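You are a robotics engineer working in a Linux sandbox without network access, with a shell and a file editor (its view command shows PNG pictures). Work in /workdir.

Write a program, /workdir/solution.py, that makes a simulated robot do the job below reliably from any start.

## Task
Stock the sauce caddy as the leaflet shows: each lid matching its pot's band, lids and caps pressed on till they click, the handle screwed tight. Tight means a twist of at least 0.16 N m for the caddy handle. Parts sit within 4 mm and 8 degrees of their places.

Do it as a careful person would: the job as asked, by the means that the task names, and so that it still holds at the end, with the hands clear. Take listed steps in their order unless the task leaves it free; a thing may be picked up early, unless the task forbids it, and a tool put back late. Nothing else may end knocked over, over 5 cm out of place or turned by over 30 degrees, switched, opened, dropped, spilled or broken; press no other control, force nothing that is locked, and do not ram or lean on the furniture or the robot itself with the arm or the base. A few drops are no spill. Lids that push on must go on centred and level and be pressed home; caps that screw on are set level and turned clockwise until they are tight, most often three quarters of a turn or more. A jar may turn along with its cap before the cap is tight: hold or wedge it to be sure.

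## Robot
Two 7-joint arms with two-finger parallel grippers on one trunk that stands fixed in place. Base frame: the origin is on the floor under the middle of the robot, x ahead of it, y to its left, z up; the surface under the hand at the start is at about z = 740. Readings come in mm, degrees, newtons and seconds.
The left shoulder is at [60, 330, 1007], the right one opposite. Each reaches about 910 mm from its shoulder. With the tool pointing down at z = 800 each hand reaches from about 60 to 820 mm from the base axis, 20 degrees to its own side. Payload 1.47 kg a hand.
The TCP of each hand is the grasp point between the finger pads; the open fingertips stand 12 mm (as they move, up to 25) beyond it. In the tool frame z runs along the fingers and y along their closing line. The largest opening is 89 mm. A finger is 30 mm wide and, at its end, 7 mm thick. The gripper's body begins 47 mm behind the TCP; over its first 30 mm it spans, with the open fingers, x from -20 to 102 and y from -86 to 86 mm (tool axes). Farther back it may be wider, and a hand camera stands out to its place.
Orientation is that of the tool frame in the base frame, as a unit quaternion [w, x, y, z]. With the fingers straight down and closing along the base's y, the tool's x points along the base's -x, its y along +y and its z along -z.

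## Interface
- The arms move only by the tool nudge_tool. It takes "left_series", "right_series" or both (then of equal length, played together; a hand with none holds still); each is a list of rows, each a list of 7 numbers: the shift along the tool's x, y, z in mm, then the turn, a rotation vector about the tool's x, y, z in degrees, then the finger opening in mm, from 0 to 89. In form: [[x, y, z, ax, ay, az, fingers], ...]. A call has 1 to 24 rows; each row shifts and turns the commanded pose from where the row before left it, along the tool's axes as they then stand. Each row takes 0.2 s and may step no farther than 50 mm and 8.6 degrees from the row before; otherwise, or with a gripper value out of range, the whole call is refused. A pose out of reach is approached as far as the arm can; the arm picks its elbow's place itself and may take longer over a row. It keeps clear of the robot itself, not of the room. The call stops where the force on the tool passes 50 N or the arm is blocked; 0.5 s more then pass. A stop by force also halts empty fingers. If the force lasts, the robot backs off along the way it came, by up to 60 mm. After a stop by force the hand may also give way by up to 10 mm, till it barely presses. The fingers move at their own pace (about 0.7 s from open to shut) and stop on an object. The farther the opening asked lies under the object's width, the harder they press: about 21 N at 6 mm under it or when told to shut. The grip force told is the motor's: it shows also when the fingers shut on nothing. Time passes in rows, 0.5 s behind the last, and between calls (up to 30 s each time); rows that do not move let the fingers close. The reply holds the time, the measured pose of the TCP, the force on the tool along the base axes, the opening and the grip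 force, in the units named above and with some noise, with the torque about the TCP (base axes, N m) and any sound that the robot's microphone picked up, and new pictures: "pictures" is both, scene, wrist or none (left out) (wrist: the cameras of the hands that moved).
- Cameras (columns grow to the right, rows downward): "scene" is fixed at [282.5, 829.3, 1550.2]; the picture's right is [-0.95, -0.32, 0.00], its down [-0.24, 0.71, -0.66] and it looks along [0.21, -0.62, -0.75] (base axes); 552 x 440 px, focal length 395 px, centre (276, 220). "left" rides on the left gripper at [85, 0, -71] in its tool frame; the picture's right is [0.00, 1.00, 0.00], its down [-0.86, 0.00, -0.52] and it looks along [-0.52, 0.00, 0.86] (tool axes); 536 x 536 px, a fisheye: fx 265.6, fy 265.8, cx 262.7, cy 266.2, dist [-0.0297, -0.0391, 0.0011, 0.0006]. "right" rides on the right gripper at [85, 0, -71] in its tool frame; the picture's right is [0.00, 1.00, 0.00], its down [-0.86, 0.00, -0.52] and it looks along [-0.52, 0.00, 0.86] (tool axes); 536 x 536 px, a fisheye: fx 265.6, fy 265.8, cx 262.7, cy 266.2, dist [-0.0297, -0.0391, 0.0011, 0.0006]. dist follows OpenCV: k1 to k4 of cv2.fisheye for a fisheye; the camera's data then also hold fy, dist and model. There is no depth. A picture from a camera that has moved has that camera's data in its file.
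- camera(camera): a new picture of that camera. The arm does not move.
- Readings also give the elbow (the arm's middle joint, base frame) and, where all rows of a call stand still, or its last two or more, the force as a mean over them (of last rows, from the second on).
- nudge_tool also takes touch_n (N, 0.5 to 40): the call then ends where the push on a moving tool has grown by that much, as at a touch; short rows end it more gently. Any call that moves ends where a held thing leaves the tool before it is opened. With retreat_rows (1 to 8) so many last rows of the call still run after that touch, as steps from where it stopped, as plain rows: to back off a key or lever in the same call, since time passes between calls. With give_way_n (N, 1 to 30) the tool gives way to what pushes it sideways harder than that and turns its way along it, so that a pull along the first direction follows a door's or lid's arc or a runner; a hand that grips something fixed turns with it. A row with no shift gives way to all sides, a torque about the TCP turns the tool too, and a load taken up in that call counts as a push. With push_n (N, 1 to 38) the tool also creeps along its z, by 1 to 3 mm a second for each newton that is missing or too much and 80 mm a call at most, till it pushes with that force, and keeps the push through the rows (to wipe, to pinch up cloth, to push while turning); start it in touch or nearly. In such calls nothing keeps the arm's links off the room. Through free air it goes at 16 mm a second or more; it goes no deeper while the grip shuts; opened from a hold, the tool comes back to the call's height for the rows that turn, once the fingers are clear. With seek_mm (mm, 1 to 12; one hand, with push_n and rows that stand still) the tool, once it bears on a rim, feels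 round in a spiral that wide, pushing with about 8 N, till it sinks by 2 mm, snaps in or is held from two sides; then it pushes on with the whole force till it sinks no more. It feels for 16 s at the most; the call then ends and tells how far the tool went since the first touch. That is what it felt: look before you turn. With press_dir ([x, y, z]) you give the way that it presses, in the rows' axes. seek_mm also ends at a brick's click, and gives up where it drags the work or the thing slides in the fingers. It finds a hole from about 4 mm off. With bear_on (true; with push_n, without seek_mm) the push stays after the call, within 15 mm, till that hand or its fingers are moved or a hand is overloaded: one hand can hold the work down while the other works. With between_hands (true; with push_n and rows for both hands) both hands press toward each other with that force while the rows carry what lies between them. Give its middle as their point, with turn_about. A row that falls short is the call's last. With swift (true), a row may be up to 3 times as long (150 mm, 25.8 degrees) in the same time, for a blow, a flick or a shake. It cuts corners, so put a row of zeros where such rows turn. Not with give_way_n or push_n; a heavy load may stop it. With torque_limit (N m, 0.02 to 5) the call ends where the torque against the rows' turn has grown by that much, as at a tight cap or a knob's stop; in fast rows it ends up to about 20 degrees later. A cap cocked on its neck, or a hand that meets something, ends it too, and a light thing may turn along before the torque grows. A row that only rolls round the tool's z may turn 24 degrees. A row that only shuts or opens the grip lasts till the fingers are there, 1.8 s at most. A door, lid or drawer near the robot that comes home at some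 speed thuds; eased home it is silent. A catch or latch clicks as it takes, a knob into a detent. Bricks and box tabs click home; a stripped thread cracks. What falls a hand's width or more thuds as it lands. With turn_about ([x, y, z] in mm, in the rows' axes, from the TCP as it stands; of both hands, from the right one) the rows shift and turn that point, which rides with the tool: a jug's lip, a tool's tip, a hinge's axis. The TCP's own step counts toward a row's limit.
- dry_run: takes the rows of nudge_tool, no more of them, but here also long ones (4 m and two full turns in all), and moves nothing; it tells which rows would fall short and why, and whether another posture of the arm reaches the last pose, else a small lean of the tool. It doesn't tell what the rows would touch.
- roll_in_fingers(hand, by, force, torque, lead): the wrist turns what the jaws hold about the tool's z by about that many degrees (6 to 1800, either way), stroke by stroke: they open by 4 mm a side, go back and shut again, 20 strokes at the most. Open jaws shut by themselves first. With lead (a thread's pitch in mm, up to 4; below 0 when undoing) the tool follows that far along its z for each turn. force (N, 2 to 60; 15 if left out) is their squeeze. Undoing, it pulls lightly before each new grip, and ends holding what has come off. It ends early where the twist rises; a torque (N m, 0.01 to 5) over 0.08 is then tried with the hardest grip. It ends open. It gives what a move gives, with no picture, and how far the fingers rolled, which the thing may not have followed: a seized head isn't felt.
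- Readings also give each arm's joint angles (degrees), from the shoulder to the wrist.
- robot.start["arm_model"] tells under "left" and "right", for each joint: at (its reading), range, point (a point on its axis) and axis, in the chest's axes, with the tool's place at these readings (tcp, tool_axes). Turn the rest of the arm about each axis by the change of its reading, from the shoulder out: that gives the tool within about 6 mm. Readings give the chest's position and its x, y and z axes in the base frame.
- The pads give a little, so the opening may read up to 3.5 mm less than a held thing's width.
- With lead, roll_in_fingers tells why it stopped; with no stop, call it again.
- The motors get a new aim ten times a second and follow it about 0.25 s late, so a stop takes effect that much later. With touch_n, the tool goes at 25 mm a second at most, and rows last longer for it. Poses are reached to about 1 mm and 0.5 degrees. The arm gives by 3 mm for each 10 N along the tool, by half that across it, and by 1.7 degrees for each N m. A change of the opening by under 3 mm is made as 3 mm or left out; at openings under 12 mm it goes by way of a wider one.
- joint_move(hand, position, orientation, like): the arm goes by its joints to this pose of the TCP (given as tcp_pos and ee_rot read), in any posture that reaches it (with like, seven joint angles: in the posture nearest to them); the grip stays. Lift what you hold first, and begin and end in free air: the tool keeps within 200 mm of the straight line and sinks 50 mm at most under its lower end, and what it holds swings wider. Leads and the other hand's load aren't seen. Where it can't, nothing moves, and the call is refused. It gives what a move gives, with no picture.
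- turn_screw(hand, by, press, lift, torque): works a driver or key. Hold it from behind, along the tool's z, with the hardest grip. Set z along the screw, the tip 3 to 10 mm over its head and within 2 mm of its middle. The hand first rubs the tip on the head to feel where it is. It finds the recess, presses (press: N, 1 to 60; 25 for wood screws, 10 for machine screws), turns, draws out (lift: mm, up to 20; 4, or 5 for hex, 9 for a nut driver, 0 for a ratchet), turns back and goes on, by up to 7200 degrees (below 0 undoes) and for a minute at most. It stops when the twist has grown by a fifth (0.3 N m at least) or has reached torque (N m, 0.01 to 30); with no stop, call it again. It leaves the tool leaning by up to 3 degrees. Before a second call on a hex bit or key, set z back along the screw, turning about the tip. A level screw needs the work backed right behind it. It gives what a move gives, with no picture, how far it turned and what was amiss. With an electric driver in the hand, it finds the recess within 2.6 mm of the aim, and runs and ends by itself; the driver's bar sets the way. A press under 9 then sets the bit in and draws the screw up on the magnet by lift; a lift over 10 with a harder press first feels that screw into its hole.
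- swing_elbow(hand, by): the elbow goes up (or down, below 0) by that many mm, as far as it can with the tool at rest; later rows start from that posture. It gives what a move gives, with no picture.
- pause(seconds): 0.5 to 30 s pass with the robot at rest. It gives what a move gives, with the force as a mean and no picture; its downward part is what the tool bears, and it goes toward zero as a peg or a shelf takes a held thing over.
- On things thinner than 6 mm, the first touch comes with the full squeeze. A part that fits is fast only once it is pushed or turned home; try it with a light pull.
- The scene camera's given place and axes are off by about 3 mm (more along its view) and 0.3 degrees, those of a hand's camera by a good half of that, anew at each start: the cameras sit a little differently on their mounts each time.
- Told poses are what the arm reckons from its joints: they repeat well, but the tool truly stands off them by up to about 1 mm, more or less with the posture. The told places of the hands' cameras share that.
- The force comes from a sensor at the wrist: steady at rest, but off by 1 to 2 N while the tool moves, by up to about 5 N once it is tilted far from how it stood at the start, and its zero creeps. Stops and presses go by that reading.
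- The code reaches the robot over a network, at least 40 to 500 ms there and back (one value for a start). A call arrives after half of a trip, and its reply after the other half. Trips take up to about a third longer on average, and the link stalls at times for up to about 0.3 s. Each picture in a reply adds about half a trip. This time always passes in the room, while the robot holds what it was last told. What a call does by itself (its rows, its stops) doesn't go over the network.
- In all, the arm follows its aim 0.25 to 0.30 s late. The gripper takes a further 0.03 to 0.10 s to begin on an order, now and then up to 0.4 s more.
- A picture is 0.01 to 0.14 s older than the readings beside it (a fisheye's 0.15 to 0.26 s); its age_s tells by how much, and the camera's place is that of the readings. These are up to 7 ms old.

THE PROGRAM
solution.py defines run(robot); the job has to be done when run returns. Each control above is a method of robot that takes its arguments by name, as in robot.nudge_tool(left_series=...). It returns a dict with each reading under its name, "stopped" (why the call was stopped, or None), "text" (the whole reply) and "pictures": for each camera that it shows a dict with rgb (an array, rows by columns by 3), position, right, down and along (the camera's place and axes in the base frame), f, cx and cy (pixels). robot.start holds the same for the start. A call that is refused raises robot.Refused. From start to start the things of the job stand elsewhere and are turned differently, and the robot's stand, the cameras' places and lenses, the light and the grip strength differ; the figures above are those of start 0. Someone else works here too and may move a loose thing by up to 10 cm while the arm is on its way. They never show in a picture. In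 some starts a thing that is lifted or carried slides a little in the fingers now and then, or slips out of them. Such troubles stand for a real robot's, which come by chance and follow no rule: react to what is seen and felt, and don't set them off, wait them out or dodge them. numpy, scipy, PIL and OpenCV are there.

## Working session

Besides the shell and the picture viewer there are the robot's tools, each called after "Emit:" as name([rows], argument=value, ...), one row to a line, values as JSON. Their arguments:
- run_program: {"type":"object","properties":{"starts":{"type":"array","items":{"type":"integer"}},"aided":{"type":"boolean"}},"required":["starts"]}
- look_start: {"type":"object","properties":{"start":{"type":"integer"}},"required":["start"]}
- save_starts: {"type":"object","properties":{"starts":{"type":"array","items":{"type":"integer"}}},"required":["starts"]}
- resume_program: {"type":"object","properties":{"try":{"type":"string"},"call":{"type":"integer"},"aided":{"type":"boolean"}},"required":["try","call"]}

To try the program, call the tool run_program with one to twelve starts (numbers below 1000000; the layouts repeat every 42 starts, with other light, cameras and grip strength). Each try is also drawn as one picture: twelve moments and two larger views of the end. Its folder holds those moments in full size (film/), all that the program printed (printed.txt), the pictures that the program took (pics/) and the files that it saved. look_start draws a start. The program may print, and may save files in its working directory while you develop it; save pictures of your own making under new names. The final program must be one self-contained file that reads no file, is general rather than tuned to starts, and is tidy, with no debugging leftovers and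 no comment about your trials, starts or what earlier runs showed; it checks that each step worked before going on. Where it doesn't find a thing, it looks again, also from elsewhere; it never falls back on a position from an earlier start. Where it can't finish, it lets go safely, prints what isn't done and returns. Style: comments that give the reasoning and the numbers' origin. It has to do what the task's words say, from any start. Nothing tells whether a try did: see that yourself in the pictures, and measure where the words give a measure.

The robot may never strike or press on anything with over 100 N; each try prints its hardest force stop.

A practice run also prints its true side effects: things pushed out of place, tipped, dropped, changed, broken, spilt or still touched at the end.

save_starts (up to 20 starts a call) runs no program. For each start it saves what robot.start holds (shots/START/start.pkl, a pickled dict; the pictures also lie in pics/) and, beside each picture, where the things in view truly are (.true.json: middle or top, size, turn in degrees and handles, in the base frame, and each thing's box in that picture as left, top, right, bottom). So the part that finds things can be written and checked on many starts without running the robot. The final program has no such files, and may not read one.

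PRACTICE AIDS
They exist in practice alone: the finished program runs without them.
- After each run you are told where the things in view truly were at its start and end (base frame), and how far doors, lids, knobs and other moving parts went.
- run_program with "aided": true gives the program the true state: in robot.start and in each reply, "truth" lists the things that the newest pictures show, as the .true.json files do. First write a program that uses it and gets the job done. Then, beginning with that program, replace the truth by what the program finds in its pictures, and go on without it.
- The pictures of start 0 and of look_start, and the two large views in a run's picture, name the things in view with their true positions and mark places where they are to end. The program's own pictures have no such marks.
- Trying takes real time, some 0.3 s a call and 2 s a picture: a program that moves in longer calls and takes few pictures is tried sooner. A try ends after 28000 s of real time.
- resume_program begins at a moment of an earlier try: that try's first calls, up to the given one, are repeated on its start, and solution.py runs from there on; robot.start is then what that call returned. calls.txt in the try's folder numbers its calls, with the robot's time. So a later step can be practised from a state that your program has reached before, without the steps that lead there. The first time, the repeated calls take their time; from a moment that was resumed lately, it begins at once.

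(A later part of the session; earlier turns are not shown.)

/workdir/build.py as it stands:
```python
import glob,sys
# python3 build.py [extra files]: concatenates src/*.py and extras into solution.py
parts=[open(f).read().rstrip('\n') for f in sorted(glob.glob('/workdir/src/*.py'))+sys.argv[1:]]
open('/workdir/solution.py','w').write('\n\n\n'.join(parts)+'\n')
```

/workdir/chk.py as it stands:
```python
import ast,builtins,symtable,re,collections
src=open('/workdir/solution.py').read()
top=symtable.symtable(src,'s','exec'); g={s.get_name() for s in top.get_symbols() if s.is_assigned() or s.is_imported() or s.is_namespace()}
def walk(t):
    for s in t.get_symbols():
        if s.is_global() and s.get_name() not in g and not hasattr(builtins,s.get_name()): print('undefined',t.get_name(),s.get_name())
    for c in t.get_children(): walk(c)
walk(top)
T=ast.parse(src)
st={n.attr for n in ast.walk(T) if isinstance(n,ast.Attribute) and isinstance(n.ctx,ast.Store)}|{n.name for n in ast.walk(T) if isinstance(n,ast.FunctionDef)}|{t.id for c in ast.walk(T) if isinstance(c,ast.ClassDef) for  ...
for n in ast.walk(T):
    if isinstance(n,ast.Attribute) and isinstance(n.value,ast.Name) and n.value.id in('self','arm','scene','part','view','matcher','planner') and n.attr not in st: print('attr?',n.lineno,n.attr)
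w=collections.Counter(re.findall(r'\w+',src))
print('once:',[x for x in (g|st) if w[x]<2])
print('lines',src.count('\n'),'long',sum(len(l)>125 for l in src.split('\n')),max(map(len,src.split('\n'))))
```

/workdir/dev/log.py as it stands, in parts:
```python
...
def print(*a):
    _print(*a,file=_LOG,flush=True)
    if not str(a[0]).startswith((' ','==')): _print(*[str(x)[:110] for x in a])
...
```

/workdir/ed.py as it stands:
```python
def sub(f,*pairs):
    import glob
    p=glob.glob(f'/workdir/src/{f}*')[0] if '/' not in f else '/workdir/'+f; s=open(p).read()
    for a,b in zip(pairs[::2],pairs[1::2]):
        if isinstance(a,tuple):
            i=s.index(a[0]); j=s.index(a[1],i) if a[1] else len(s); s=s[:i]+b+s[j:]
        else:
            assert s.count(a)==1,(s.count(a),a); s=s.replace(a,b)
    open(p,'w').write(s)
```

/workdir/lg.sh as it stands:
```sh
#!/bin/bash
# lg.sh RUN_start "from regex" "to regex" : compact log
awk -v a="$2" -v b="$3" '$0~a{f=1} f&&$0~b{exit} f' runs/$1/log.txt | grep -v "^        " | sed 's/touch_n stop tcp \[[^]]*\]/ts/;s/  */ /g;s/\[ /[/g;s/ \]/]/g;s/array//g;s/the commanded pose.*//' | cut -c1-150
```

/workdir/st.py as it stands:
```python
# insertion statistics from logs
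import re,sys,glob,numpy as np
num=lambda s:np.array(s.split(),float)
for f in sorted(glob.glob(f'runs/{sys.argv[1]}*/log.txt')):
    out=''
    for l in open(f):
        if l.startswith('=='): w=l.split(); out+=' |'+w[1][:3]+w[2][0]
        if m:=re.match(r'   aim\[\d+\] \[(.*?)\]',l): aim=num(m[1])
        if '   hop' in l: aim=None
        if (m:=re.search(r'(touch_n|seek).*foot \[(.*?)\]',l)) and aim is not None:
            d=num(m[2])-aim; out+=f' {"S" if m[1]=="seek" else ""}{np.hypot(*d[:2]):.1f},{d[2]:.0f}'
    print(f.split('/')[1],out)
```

View /workdir/v/ends.png

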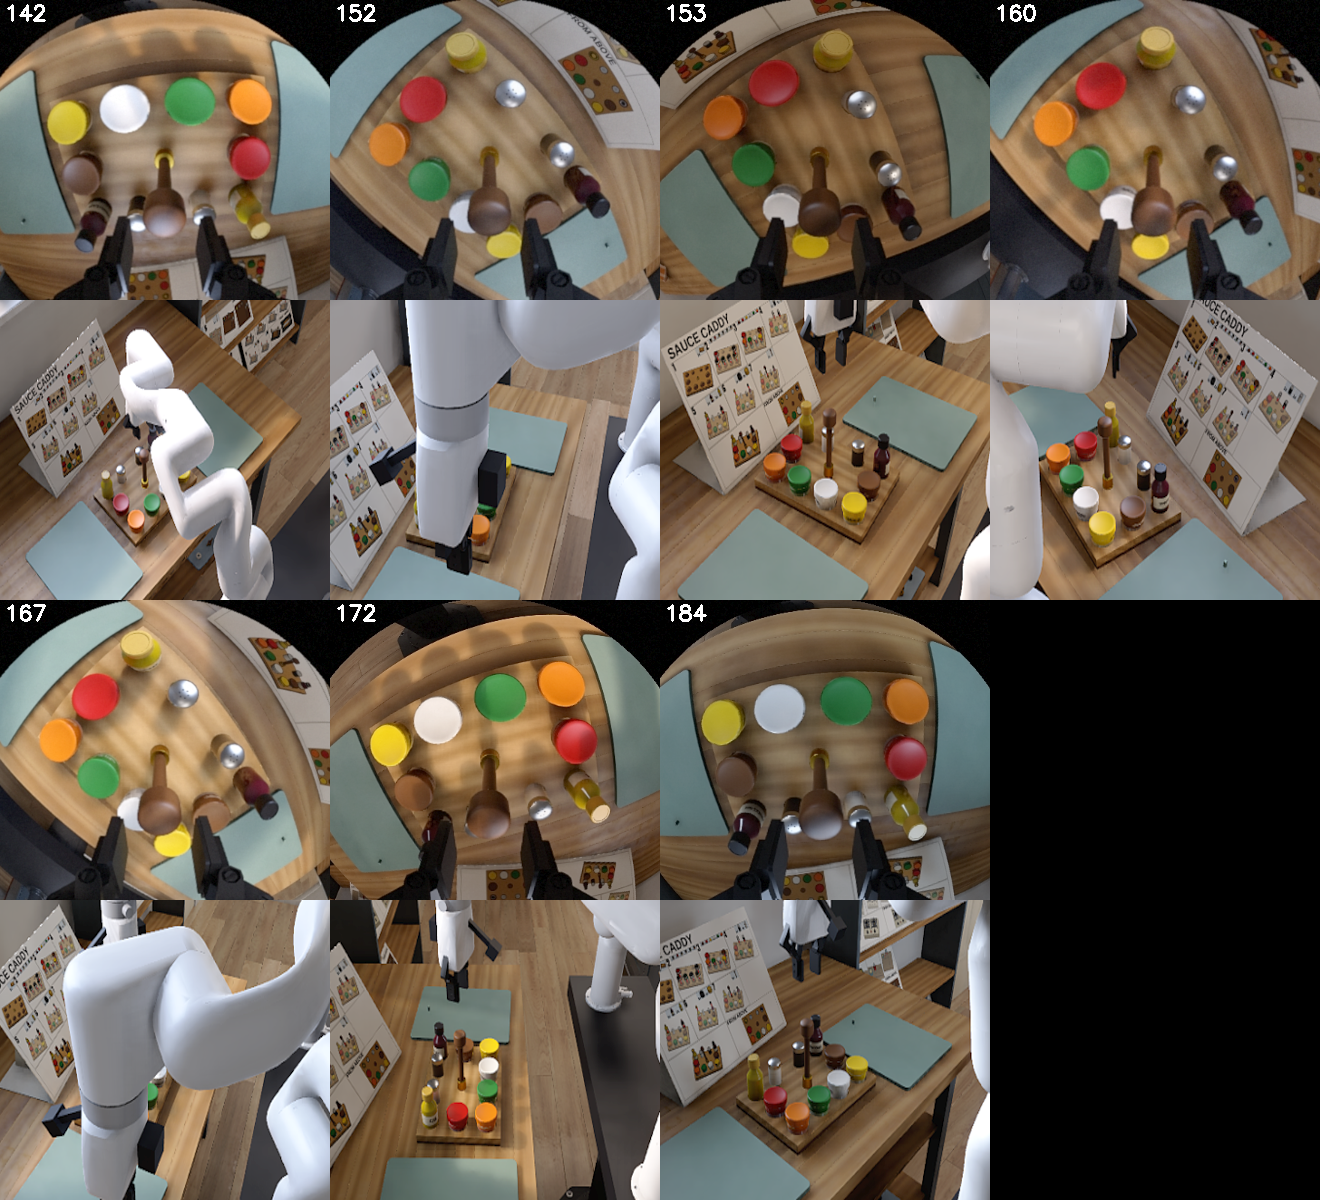

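```bash
cd /workdir && for r in runs/031*; do echo $r $(grep -c "heard.*snap" $r/log.txt) $(grep -c "torque asked" $r/log.txt); done; python3 - <<'E'
from ed import sub
sub('80','max(1020 - arm.pos[2], 0)','max(HIGH - arm.pos[2], 0)')
sub('70','max(arm.pos[2], 1060)','max(arm.pos[2], HIGH)','y * arm.side, 1070.0])','y * arm.side, HIGH + 10])')
sub('50','520 * self.side, 1060])','520 * self.side, HIGH])','OPEN = 89.0\n','HIGH = 1060.0  # a hand at this height is clear of the leaflet\'s top, at 1010\nOPEN = 89.0\n')
E
python3 build.py; python3 chk.py; python3 build.py dev/log.py
```

```text
runs/031_start142 8 1
runs/031_start152 8 1
runs/031_start153 8 1
runs/031_start160 8 1
runs/031_start167 8 1
runs/031_start172 8 1
runs/031_start184 8 1
once: []
lines 1716 long 0 120
```

Emit:
run_program(starts=[4200,4201,4202,4203,4205,4206,4208], aided=false)

```text
start 4200: the program ran to its end; ended at 1668 s after 734 calls; force stops 0; side effects: none; picture: runs/032_start4200/film.png
truly, at the start (base frame, mm): sauce caddy middle [578.0, 130.0, 760.0], turned -90.0 degrees; carrot pot middle [398.0, 483.0, 773.0], turned -90.0 degrees; celery pot middle [528.0, 515.0, 773.0], turned 147.0 degrees; onion pot middle [396.0, -287.0, 773.0], turned -140.0 degrees; garlic pot middle [513.0, -100.0, 773.0], turned -90.0 degrees; tomato pot middle [597.0, 371.0, 773.0], turned -110.0 degrees; walnut pot middle [435.0, -180.0, 773.0], turned -90.0 degrees; oil cruet middle [741.0, 317.0, 787.0], turned -90.0 degrees; vinegar cruet middle [782.0, -126.0, 760.0], turned 87.0 degrees; small salt shaker middle [593.0, 480.0, 783.0], turned -90.0 degrees; small pepper shaker middle [587.0, -190.0, 783.0], turned 134.0 degrees; orange pot lid middle [513.0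, 440.0, 756.0], turned -90.0 degrees; green pot lid middle [435.0, 360.0, 756.0], turned -90.0 degrees; white pot lid middle [513.0, -180.0, 756.0], turned -90.0 degrees; yellow pot lid middle [401.0, -47.0, 752.0], turned 158.0 degrees; red pot lid middle [415.0, 564.0, 754.0], turned -43.0 degrees
truly, at the end (base frame, mm): sauce caddy middle [579.0, 130.0, 760.0], turned -90.0 degrees; carrot pot middle [508.0, 241.0, 771.0], turned -135.0 degrees; celery pot middle [508.0, 167.0, 771.0], turned 87.0 degrees; onion pot middle [508.0, 93.0, 771.0], turned -110.0 degrees; garlic pot middle [508.0, 19.0, 771.0], turned -90.0 degrees; tomato pot middle [583.0, 241.0, 771.0], turned -125.0 degrees; walnut pot middle [583.0, 19.0, 771.0], turned -75.0 degrees; oil cruet middle [654.0, 241.0, 795.0], turned -119.0 degrees; vinegar cruet middle [654.0, 19.0, 795.0], turned 147.0 degrees; small salt shaker middle [654.0, 176.0, 781.0], turned -135.0 degrees; small pepper shaker middle [653.0, 85.0, 781.0], turned 149.0 degrees; orange pot lid middle [508.0, 241.0, 792.0], turned -61.0 degrees; green pot lid middle [508.0, 167.0, 792.0], turned -75.0 degrees; white pot lid middle [508.0, 93.0, 792.0], turned -90.0 degrees; yellow pot lid middle [508.0, 19.0, 792.0], turned -172.0 degrees; red pot lid middle [583.0, 241.0, 792.0], turned -163.0 degrees
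The caddy is stocked.
END 734 2058.084571123123 165.493620151

start 4201: the program ran to its end; ended at 1528 s after 778 calls; force stops 0; side effects: none; picture: runs/032_start4201/film.png
truly, at the start (base frame, mm): sauce caddy middle [564.0, 58.0, 760.0], turned -177.0 degrees; carrot pot middle [389.0, 384.0, 773.0], turned -117.0 degrees; celery pot middle [513.0, 521.0, 773.0], turned 144.0 degrees; onion pot middle [399.0, -300.0, 773.0], turned -125.0 degrees; garlic pot middle [465.0, -148.0, 773.0], turned -95.0 degrees; tomato pot middle [441.0, 231.0, 764.0], turned -179.0 degrees; walnut pot middle [381.0, -221.0, 773.0], turned -95.0 degrees; oil cruet middle [665.0, 442.0, 797.0], turned 22.0 degrees; vinegar cruet middle [744.0, -207.0, 760.0], turned 87.0 degrees; small salt shaker middle [552.0, 437.0, 783.0], turned -93.0 degrees; small pepper shaker middle [540.0, -243.0, 783.0], turned 161.0 degrees; orange pot lid middle [470.0, 401.0, 756.0], turned -93.0 degrees; green pot lid middle [346.0, 299.0, 753.0], turned -114.0 degrees; white pot lid middle [458.0, -228.0, 756.0], turned -95.0 degrees; yellow pot lid middle [386.0, -116.0, 756.0], turned -146.0 degrees; red pot lid middle [377.0, 491.0, 756.0], turned -140.0 degrees
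truly, at the end (base frame, mm): sauce caddy middle [565.0, 59.0, 760.0], turned -177.0 degrees; carrot pot middle [673.0, 135.0, 771.0], turned -133.0 degrees; celery pot middle [599.0, 131.0, 771.0], turned 113.0 degrees; onion pot middle [525.0, 128.0, 771.0], turned -47.0 degrees; garlic pot middle [451.0, 124.0, 771.0], turned -96.0 degrees; tomato pot middle [676.0, 61.0, 771.0], turned 94.0 degrees; walnut pot middle [455.0, 51.0, 771.0], turned -65.0 degrees; oil cruet middle [680.0, -11.0, 795.0], turned -53.0 degrees; vinegar cruet middle [459.0, -23.0, 795.0], turned 171.0 degrees; small salt shaker middle [614.0, -14.0, 781.0], turned -138.0 degrees; small pepper shaker middle [524.0, -18.0, 781.0], turned -169.0 degrees; orange pot lid middle [673.0, 135.0, 792.0], turned -93.0 degrees; green pot lid middle [599.0, 131.0, 792.0], turned -161.0 degrees; white pot lid middle [525.0, 128.0, 792.0], turned -64.0 degrees; yellow pot lid middle [451.0, 124.0, 792.0], turned -131.0 degrees; red pot lid middle [676.0, 61.0, 792.0], turned 174.0 degrees
onion pot: it was moved
The caddy is stocked.
END 778 1927.3311426639557 158.136469037

start 4202: the program ran to its end; ended at 1621 s after 853 calls; force stops 0; side effects: none; picture: runs/032_start4202/film.png
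truly, at the start (base frame, mm): sauce caddy middle [617.0, 83.0, 760.0], turned -3.0 degrees; carrot pot middle [423.0, 388.0, 773.0], turned -114.0 degrees; celery pot middle [590.0, 336.0, 773.0], turned 166.0 degrees; onion pot middle [379.0, -227.0, 769.0], turned 38.0 degrees; garlic pot middle [511.0, -92.0, 770.0], turned -71.0 degrees; tomato pot middle [509.0, 221.0, 764.0], turned -3.0 degrees; walnut pot middle [470.0, -233.0, 773.0], turned -71.0 degrees; oil cruet middle [611.0, 421.0, 797.0], turned 156.0 degrees; vinegar cruet middle [738.0, -367.0, 787.0], turned -102.0 degrees; small salt shaker middle [528.0, 440.0, 783.0], turned -117.0 degrees; small pepper shaker middle [598.0, -303.0, 783.0], turned 127.0 degrees; orange pot lid middle [565.0, 521.0, 754.0], turned -103.0 degrees; green pot lid middle [400.0, 275.0, 753.0], turned 166.0 degrees; white pot lid middle [603.0, -210.0, 756.0], turned -135.0 degrees; yellow pot lid middle [427.0, -125.0, 756.0], turned -171.0 degrees; red pot lid middle [453.0, 465.0, 756.0], turned 86.0 degrees
truly, at the end (base frame, mm): sauce caddy middle [618.0, 83.0, 760.0], turned -3.0 degrees; carrot pot middle [503.0, 17.0, 771.0], turned -159.0 degrees; celery pot middle [577.0, 14.0, 771.0], turned 91.0 degrees; onion pot middle [651.0, 10.0, 771.0], turned 66.0 degrees; garlic pot middle [724.0, 5.0, 771.0], turned -132.0 degrees; tomato pot middle [507.0, 92.0, 771.0], turned -11.0 degrees; walnut pot middle [729.0, 80.0, 771.0], turned -71.0 degrees; oil cruet middle [512.0, 164.0, 795.0], turned 108.0 degrees; vinegar cruet middle [733.0, 151.0, 795.0], turned -23.0 degrees; small salt shaker middle [577.0, 160.0, 781.0], turned -132.0 degrees; small pepper shaker middle [666.0, 155.0, 781.0],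 turned 173.0 degrees; orange pot lid middle [503.0, 17.0, 792.0], turned -154.0 degrees; green pot lid middle [577.0, 14.0, 792.0], turned -88.0 degrees; white pot lid middle [651.0, 10.0, 792.0], turned -136.0 degrees; yellow pot lid middle [724.0, 5.0, 792.0], turned -155.0 degrees; red pot lid middle [507.0, 92.0, 792.0], turned 26.0 degrees
carrot lid: it was moved
handle: stopped in row 4 (left hand): the held thing left the tool; the commanded pose is now the measured one
The caddy is stocked.
END 851 2023.2658157348633 180.405674454

start 4203: the program ran to its end; ended at 1886 s after 785 calls; force stops 0; side effects: none; picture: runs/032_start4203/film.png
truly, at the start (base frame, mm): sauce caddy middle [428.0, 130.0, 760.0], turned -90.0 degrees; carrot pot middle [270.0, 430.0, 773.0], turned -89.0 degrees; celery pot middle [426.0, 537.0, 773.0], turned -136.0 degrees; onion pot middle [285.0, -260.0, 773.0], turned -90.0 degrees; garlic pot middle [357.0, -60.0, 773.0], turned 82.0 degrees; tomato pot middle [371.0, 330.0, 773.0], turned 26.0 degrees; walnut pot middle [248.0, -183.0, 773.0], turned -54.0 degrees; oil cruet middle [576.0, 627.0, 760.0], turned 157.0 degrees; vinegar cruet middle [553.0, -144.0, 797.0], turned -94.0 degrees; small salt shaker middle [430.0, 450.0, 783.0], turned -33.0 degrees; small pepper shaker middle [443.0, -220.0, 783.0], turned -90.0 degrees; orange pot lid middle [348.0, 431.0, 756.0], turned -89.0 degrees; green pot lid middle [272.0, 350.0, 756.0], turned -89.0 degrees; white pot lid middle [363.0, -180.0, 756.0], turned -90.0 degrees; yellow pot lid middle [241.0, -56.0, 752.0], turned 173.0 degrees; red pot lid middle [328.0, 558.0, 755.0], turned 56.0 degrees
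truly, at the end (base frame, mm): sauce caddy middle [428.0, 130.0, 760.0], turned -90.0 degrees; carrot pot middle [358.0, 241.0, 771.0], turned 155.0 degrees; celery pot middle [358.0, 167.0, 771.0], turned 165.0 degrees; onion pot middle [358.0, 92.0, 771.0], turned -33.0 degrees; garlic pot middle [358.0, 18.0, 771.0], turned 67.0 degrees; tomato pot middle [432.0, 240.0, 771.0], turned -4.0 degrees; walnut pot middle [432.0, 19.0, 771.0], turned -24.0 degrees; oil cruet middle [504.0, 241.0, 795.0], turned 43.0 degrees; vinegar cruet middle [504.0, 18.0, 795.0], turned -50.0 degrees; small salt shaker middle [504.0, 175.0, 781.0], turned 17.0 degrees; small pepper shaker middle [503.0, 86.0, 781.0], turned -41.0 degrees; orange pot lid middle [358.0, 241.0, 792.0], turned -104.0 degrees; green pot lid middle [358.0, 167.0, 792.0], turned -134.0 degrees; white pot lid middle [358.0, 92.0, 792.0], turned -44.0 degrees; yellow pot lid middle [358.0, 18.0, 792.0], turned -98.0 degrees; red pot lid middle [432.0, 240.0, 792.0], turned -48.0 degrees
carrot pot: stopped in row 4 (left hand): the held thing left the tool; the commanded pose is now the measured
onion pot: stopped in row 4 (right hand): the held thing left the tool; the commanded pose is now the measured
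salt shaker: stopped in row 4 (left hand): the held thing left the tool; the commanded pose is now the measure
handle: stopped in row 4 (right hand): the held thing left the tool; the commanded pose is now the measured on
The caddy is stocked.
END 785 2222.2450561523438 151.960883889

start 4205: the program ran to its end; ended at 1405 s after 673 calls; force stops 0; side effects: none; picture: runs/032_start4205/film.png
truly, at the start (base frame, mm): sauce caddy middle [428.0, -20.0, 760.0], turned -90.0 degrees; carrot pot middle [297.0, 286.0, 773.0], turned -85.0 degrees; celery pot middle [319.0, 396.0, 773.0], turned -83.0 degrees; onion pot middle [446.0, -435.0, 773.0], turned -168.0 degrees; garlic pot middle [270.0, -419.0, 773.0], turned 168.0 degrees; tomato pot middle [382.0, 213.0, 773.0], turned -85.0 degrees; walnut pot middle [285.0, -330.0, 773.0], turned -90.0 degrees; oil cruet middle [567.0, 264.0, 797.0], turned 24.0 degrees; vinegar cruet middle [585.0, -277.0, 787.0], turned -87.0 degrees; small salt shaker middle [451.0, 340.0, 783.0], turned -85.0 degrees; small pepper shaker middle [441.0, -316.0, 783.0], turned -11.0 degrees; orange pot lid middle [375.0, 293.0, 756.0], turned -85.0 degrees; green pot lid middle [253.0, 200.0, 753.0], turned -51.0 degrees; white pot lid middle [357.0, -356.0, 756.0], turned 166.0 degrees; yellow pot lid middle [252.0, -229.0, 756.0], turned 17.0 degrees; red pot lid middle [240.0, 386.0, 753.0], turned 86.0 degrees
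truly, at the end (base frame, mm): sauce caddy middle [428.0, -19.0, 760.0], turned -90.0 degrees; carrot pot middle [358.0, 92.0, 771.0], turned -115.0 degrees; celery pot middle [358.0, 17.0, 771.0], turned -158.0 degrees; onion pot middle [357.0, -55.0, 771.0], turned -122.0 degrees; garlic pot middle [358.0, -129.0, 771.0], turned -102.0 degrees; tomato pot middle [432.0, 92.0, 771.0], turned -115.0 degrees; walnut pot middle [432.0, -130.0, 771.0], turned -45.0 degrees; oil cruet middle [504.0, 92.0, 795.0], turned 22.0 degrees; vinegar cruet middle [504.0, -130.0, 795.0], turned -117.0 degrees; small salt shaker middle [504.0, 25.0, 781.0], turned -100.0 degrees; small pepper shaker middle [504.0, -64.0, 781.0], turned 20.0 degrees; orange pot lid middle [358.0, 92.0, 792.0], turned -115.0 degrees; green pot lid middle [358.0, 17.0, 792.0], turned -80.0 degrees; white pot lid middle [357.0, -55.0, 792.0], turned -164.0 degrees; yellow pot lid middle [358.0, -129.0, 792.0], turned 18.0 degrees; red pot lid middle [432.0, 92.0, 792.0], turned 55.0 degrees
The caddy is stocked.
END 673 1830.084659576416 118.735387694

start 4206: the program ran to its end; ended at 1297 s after 688 calls; force stops 0; side effects: none; picture: runs/032_start4206/film.png
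truly, at the start (base frame, mm): sauce caddy middle [531.0, 194.0, 760.0], turned 175.0 degrees; carrot pot middle [399.0, 494.0, 773.0], turned 86.0 degrees; celery pot middle [388.0, 415.0, 773.0], turned -9.0 degrees; onion pot middle [432.0, -227.0, 773.0], turned -70.0 degrees; garlic pot middle [587.0, -174.0, 773.0], turned -64.0 degrees; tomato pot middle [584.0, 388.0, 773.0], turned 35.0 degrees; walnut pot middle [504.0, -42.0, 773.0], turned -75.0 degrees; oil cruet middle [735.0, 562.0, 787.0], turned -111.0 degrees; vinegar cruet middle [752.0, -131.0, 787.0], turned -6.0 degrees; small salt shaker middle [579.0, 489.0, 783.0], turned -105.0 degrees; small pepper shaker middle [591.0, -95.0, 783.0], turned -167.0 degrees; orange pot lid middle [504.0, 484.0, 756.0], turned -93.0 degrees; green pot lid middle [493.0, 373.0, 756.0], turned -29.0 degrees; white pot lid middle [595.0, -258.0, 755.0], turned -64.0 degrees; yellow pot lid middle [407.0, -41.0, 756.0], turned 114.0 degrees; red pot lid middle [429.0, 579.0, 756.0], turned 36.0 degrees
truly, at the end (base frame, mm): sauce caddy middle [532.0, 194.0, 760.0], turned 175.0 degrees; carrot pot middle [650.0, 255.0, 771.0], turned 71.0 degrees; celery pot middle [576.0, 261.0, 771.0], turned -51.0 degrees; onion pot middle [502.0, 267.0, 771.0], turned -9.0 degrees; garlic pot middle [428.0, 275.0, 771.0], turned -48.0 degrees; tomato pot middle [643.0, 180.0, 771.0], turned -10.0 degrees; walnut pot middle [422.0, 200.0, 771.0], turned -90.0 degrees; oil cruet middle [636.0, 108.0, 795.0], turned -171.0 degrees; vinegar cruet middle [414.0, 130.0, 795.0], turned 24.0 degrees; small salt shaker middle [571.0, 115.0, 781.0], turned -135.0 degrees; small pepper shaker middle [480.0, 123.0, 781.0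], turned -137.0 degrees; orange pot lid middle [650.0, 255.0, 792.0], turned -123.0 degrees; green pot lid middle [576.0, 261.0, 792.0], turned -29.0 degrees; white pot lid middle [502.0, 267.0, 792.0], turned 69.0 degrees; yellow pot lid middle [428.0, 275.0, 792.0], turned 130.0 degrees; red pot lid middle [643.0, 180.0, 792.0], turned 6.0 degrees
The caddy is stocked.
END 688 1655.0724549293518 119.545634259

start 4208: the program ran to its end; ended at 1604 s after 794 calls; force stops 0; side effects: none; picture: runs/032_start4208/film.png
truly, at the start (base frame, mm): sauce caddy middle [535.0, 194.0, 760.0], turned -91.0 degrees; carrot pot middle [385.0, 490.0, 773.0], turned -90.0 degrees; celery pot middle [468.0, 600.0, 773.0], turned -165.0 degrees; onion pot middle [354.0, -307.0, 764.0], turned -174.0 degrees; garlic pot middle [466.0, -25.0, 773.0], turned 15.0 degrees; tomato pot middle [480.0, 397.0, 773.0], turned 46.0 degrees; walnut pot middle [336.0, -178.0, 773.0], turned -89.0 degrees; oil cruet middle [718.0, 678.0, 760.0], turned 138.0 degrees; vinegar cruet middle [723.0, -213.0, 760.0], turned 89.0 degrees; small salt shaker middle [543.0, 530.0, 783.0], turned -90.0 degrees; small pepper shaker middle [513.0, -213.0, 783.0], turned -43.0 degrees; orange pot lid middle [553.0, 618.0, 755.0], turned -89.0 degrees; green pot lid middle [345.0, 387.0, 754.0], turned 117.0 degrees; white pot lid middle [449.0, -138.0, 756.0], turned -91.0 degrees; yellow pot lid middle [360.0, -9.0, 755.0], turned -11.0 degrees; red pot lid middle [364.0, 587.0, 756.0], turned 80.0 degrees
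truly, at the end (base frame, mm): sauce caddy middle [536.0, 194.0, 760.0], turned -91.0 degrees; carrot pot middle [467.0, 306.0, 771.0], turned -70.0 degrees; celery pot middle [466.0, 232.0, 771.0], turned 135.0 degrees; onion pot middle [465.0, 159.0, 771.0], turned 12.0 degrees; garlic pot middle [464.0, 85.0, 771.0], turned 31.0 degrees; tomato pot middle [541.0, 305.0, 771.0], turned 31.0 degrees; walnut pot middle [538.0, 84.0, 771.0], turned -59.0 degrees; oil cruet middle [613.0, 305.0, 795.0], turned 0.0 degrees; vinegar cruet middle [610.0, 82.0, 795.0], turned 93.0 degrees; small salt shaker middle [612.0, 238.0, 781.0], turned -150.0 degrees; small pepper shaker middle [610.0, 148.0, 781.0], turned 3.0 degrees; orange pot lid middle [467.0, 306.0, 792.0], turned -180.0 degrees; green pot lid middle [466.0, 232.0, 792.0], turned 101.0 degrees; white pot lid middle [465.0, 159.0, 792.0], turned -76.0 degrees; yellow pot lid middle [464.0, 85.0, 792.0], turned -57.0 degrees; red pot lid middle [541.0, 305.0, 792.0], turned 51.0 degrees
carrot pot: it was moved
vinegar cap: its seat is not where it was
The caddy is stocked.
END 794 2026.6667807102203 184.694460674
```

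```bash
cd /workdir; cat > ok.sh <<'E'
for r in runs/$1*; do echo -n "${r#*start}: $(grep -c "heard.*snap" $r/log.txt)/$(grep -c "torque asked" $r/log.txt)  "; done; echo; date
E
chmod +x ok.sh; ./ok.sh 032; awk '/== vinegar cap/{f=1} /== handle/{exit} f' runs/032_start4208/log.txt | cut -c1-130 | head -44; python3 - <<'E'
import glob,re,collections
# number of taps per seat attempt
import subprocess
for run in ('029','031','032'):
    out=subprocess.run(['python3','st.py',run],capture_output=True,text=True).stdout
    for l in out.strip().split('\n'):
        s=l.split('|'); print(s[0].strip(),[(x.split()[0],len(x.split())-1) for x in s[1:] if len(x.split())>4])
E
```

```text
4200: 8/1  4201: 8/1  4202: 8/1  4203: 8/1  4205: 8/1  4206: 8/1  4208: 8/1  
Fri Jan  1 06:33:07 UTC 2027
== vinegar cap call 664 t 1670 cpu 168
   refit[171] vinegar cap True 0.43->0.48 foot [ 356.7 -112.3  750. ] tilt 0 moved 0.5
   hop left slant 0 w 27 foot [-0.   0.  27.9] lean 0->0 to None
        polish n1 0.41 d [ 0.2 -1.1 -0. ] a 0.0
   glance[173] True [ 0.2 -1.1 -0. ] 
       touch_n  tcp [ 357.3 -112.8  778. ] foot None F [-0.4  0.1  1. ] T [-2. -7.  3.] w 38.7
   picked [ 0.   0.  28.2] 0.0 w 26.4
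        polish n1 0.38 d [ 0.  -0.2 -0. ] a 0.0
        polish n1 0.38 d [ 0.  -0.2 -0. ] a 0.0
        polish n1 0.38 d [ 0.  -0.2 -0. ] a 0.0
   grip[174] d [0.1 0.1 0. ] da [ 0. -0.  0.] 
        caddy 0.38 [537.7 192.8] -90.31 
        polish n1 0.14 d [-0.9 -0.5  0. ] a 0.0
vinegar cap: its seat is not where it was
        polish n1 0.39 d [ 0.  -0.1  0.1] a 0.0
        polish n1 0.39 d [ 0.  -0.1  0.1] a 0.0
        polish n1 0.39 d [ 0.2 -0.2 -0.1] a 0.0
   grip[176] d [ 0.   0.  -0.1] da [ 0. -0.  0.] 
       touch_n stop tcp [ 357.4 -113.5  778.4] foot [ 357.5 -114.   750.3] F [-0.4  0.4  1.4] T [-5. -5.  4.] w 26.4
== vinegar cap call 696 t 1733 cpu 170
        caddy 0.96 [537.9 194.1] -90.75 
   FINDCADDY [-0.3 -0.3  0. ] 0.4324441337275693
   refit[178] vinegar cap True 0.48->0.50 foot [ 356.9 -113.   750. ] tilt 0 moved 1.2
   hop left slant 0 w 27 foot [-0.   0.  27.9] lean 0->0 to None
        polish n1 0.43 d [ 0.4 -0.9  0. ] a 0.0
   glance[180] True [ 0.4 -0.9  0. ] 
       touch_n  tcp [ 357.  -115.1  777.7] foot None F [-0.6  0.3  1.3] T [ -4. -10.   3.] w 38.7
   picked [-1.   0.  27.6] 0.2 w 26.8
        polish n1 0.33 d [ 0.2 -0.  -0. ] a 0.1
        polish n1 0.33 d [-0.  -0.1  0.2] a 0.1
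        polish n1 0.33 d [-0.1 -0.1  0.1] a 0.1
   grip[181] d [0.2 0.1 0. ] da [0.1 0.  0. ] 
        caddy 0.69 [537.3 194.2] -90.74 
        polish n1 0.22 d [ 0.5 -0.4 -0. ] a 0.0
   aim[182] [610.7  81.6 831.5] d [-0.1 -0.3  0. ] 
        polish n1 0.28 d [ 0.1 -0.   0.1] a 0.1
        polish n1 0.28 d [-0.1 -0.1  0.3] a 0.1
        polish n1 0.28 d [ 0.1 -0.   0.1] a 0.1
   grip[183] d [ 0.   0.  -0.1] da [0.1 0.  0. ] 
        caddy 0.80 [537.4 194. ] -90.75 
        polish n2 0.20 d [ 0.3  0.1 -0. ] a 0.0
   aim[184] [611.2  81.5 831.5] d [ 0.4 -0.1  0. ] 
       touch_n stop tcp [611.7  81.7 860. ] foot [611.1  81.3 832.4] F [-0.8  0.5  1.8] T [-6. -7.  3.] w 26.8
        polish n1 0.32 d [-0.3 -0.3  0. ] a 0.0
029_start130 []
029_start133 []
029_start136 []
029_start139 []
029_start142 []
029_start145 [('sals', 33)]
029_start149 []
031_start142 []
031_start152 []
031_start153 []
031_start160 [('peps', 5)]
031_start167 [('sals', 5)]
031_start172 [('oilc', 11)]
031_start184 []
032_start4200 []
032_start4201 []
032_start4202 []
032_start4203 []
032_start4205 []
032_start4206 []
032_start4208 []
```

```bash
cd /workdir && ./lg.sh 029_start145 "== salt" "== pepper" | sed 's/ T \[.*//' | cut -c1-125 | head -64; ./lg.sh 031_start172 "== oil cruet" "== vinegar cruet" | sed 's/ T \[.*//' | cut -c1-125| tail -20
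```

```text
== salt shaker call 451 t 1055 cpu 89
 refit[110] salt shaker True 0.48->0.61 foot [551.5 459.6 750.] tilt 0 moved 0.9
 hop left slant 0 w 31 foot [-0. 0. 50.7] lean 0->0 to None
 glance[112] True [0.1 -0.3 0.] 
 touch_n tcp [551.7 459.5 801.] foot None F [-0.3 0.4 0.4]
 picked [-0.1 0. 50.8] 0.1 w 32.0
 STOP # 465 stopped in row 4 (left hand): the held thing left the tool; 
salt shaker: stopped in row 4 (left hand): the held thing left the tool; 
== salt shaker call 468 t 1089 cpu 92
 FINDCADDY [-0.5 -0.1 0.] 0.3430915704985063
 refit[114] salt shaker True 0.61->0.43 foot [589. 384.8 765.3] tilt 89 moved 53.4
 hop left slant -36 w 31 foot [21.3 0. 52.2] lean 53->36 to None
 glance[116] True [-0.2 -0.2 -0.] 
 touch_n tcp [563.7 432.8 779.5] foot None F [0.3 -0.2 0.4]
 picked [21. 0. 52.1] -36.0 w 31.5
 grip[117] d [-5.4 0. -7.2] da [0. -0. -0.] 
 aim[118] [484.8 75.5 748.] d [0.2 0.5 0.] 
 grip[119] d [-0.1 -0. 0.1] da [0. 0. -0.] 
 aim[120] [484.7 75.2 748.] d [-0. -0.3 0.] 
 ts foot [485.1 74.8 760.9] F [-1.4 -0.5 1.6]
 ts foot [485.1 74.8 760.9] F [-1.3 0.3 1.3]
 ts foot [485.2 75. 763.] F [-1.5 0.2 0.7]
 ts foot [485. 75.5 761.] F [-2.5 -0.4 1.1]
 ts foot [484.9 75.6 760.9] F [-1.6 0. 1.1]
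 ts foot [485. 75. 760.7] F [-0.9 0.8 1.2]
 ts foot [484.9 74.9 760.7] F [-1.3 1. 1.6]
 ts foot [485.7 74.3 767.7] F [-1.8 1.1 0.6]
 ts foot [485.3 75.1 761.] F [-1.5 0. 1.4]
 ts foot [485.2 75. 761.] F [-1.4 0.3 1.8]
 ts foot [484.8 74.8 761.1] F [-1.1 1.2 1.6]
 ts foot [484.6 74.9 761.1] F [-1.2 0.4 1.1]
 ts foot [485.3 74.8 760.9] F [-1.8 0. 1.3]
 ts foot [485.2 74.8 760.9] F [-1.8 0. 1.2]
 ts foot [484.6 74.9 760.8] F [-1.3 -0.1 1.3]
 ts foot [484.6 74.9 760.8] F [-1.3 -0.1 1.1]
 grip[121] d [-0.1 0. 0.] da [0. -0. -0.] 
 aim[122] [484.7 75.4 748.] d [-0. 0.3 0.] 
 ts foot [485.3 74.8 761.] F [-1.1 0.1 1.4]
 ts foot [485.3 74.8 761.] F [-1.3 0.7 1.1]
 ts foot [485.7 74.7 767.5] F [-3. 1.6 0.8]
 ts foot [485.3 74.9 761.] F [-2.2 0.2 1.2]
 ts foot [485.3 75.2 761.] F [-2.3 -0.9 1.3]
 ts foot [485. 74.8 760.9] F [0.1 2. 1.4]
 ts foot [484.7 74.8 760.9] F [-1. 3.5 2.7]
 ts foot [486. 74.4 767.3] F [-2.4 2.8 1.2]
 ts foot [485.3 75.3 761.] F [-1.3 0.3 1.4]
 ts foot [485.3 75.2 761.] F [-1.4 0.4 1.4]
 ts foot [484.7 74.5 761.5] F [-0.9 1.8 -0.1]
 ts foot [484.9 74.5 761.] F [-0.8 2.5 0.9]
 ts foot [485.8 74.5 764.9] F [-4.7 0.3 0.6]
 ts foot [484.1 75. 761.2] F [-1. 0.3 1.4]
 ts foot [484.1 75. 761.2] F [-1.2 0.2 1.]
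 grip[123] d [-0.1 0.1 0.1] da [0. -0. -0.] 
 aim[124] [484.9 75.1 748.] d [0.2 -0.3 0.] 
 ts foot [485.3 74.6 751.9] F [-1.3 0.2 1.6]
 ts foot [485.2 74.7 751.9] F [-1.3 0. 0.8]
 glance[125] True [1.2 -2.5 0.] 
 hop left slant 0 w 39 foot [-0. 0. 58.1] lean 0->0 to None
 glance[130] True [0.5 -0.1 0.] 
 touch_n tcp [734. 417.1 798.5] foot None F [-0.3 -0.1 0.]
 picked [0.2 0. 58.4] 0.1 w 39.6
 grip[131] d [0.1 -0.1 0.1] da [0.1 -0.1 0.] 
 aim[132] [615. 181.5 748.] d [1.4 0.3 0.] 
 grip[133] d [-1.3 -0.2 0.] da [0.2 0. 0.] 
 aim[134] [614.9 181.5 748.] d [-0.1 -0. 0.] 
 ts foot [615.4 181.3 761.1] F [-0.8 0. -0.6]
 ts foot [615.2 181.3 760.9] F [-1. 0.2 -0.4]
 ts foot [616.5 181. 762.] F [-0.9 0. -0.7]
 ts foot [616.4 181. 761.9] F [-0.7 0.1 -0.6]
 ts foot [615.1 182. 760.9] F [-0.7 0. -0.7]
 ts foot [615. 182.1 760.4] F [-0.5 0. -1.1]
 ts foot [615.2 181. 760.8] F [-0.4 0.6 0.1]
 ts foot [615.1 181. 760.7] F [-0.5 0.5 0.]
 ts foot [615.9 180.3 761.7] F [-0.6 0.1 -0.6]
 ts foot [616. 180.4 761.8] F [-0.5 0.1 -0.4]
 ts foot [615.2 182.3 748.] F [-0.5 0. 0.2]
 glance[135] True [0.3 0.5 0.] 
```

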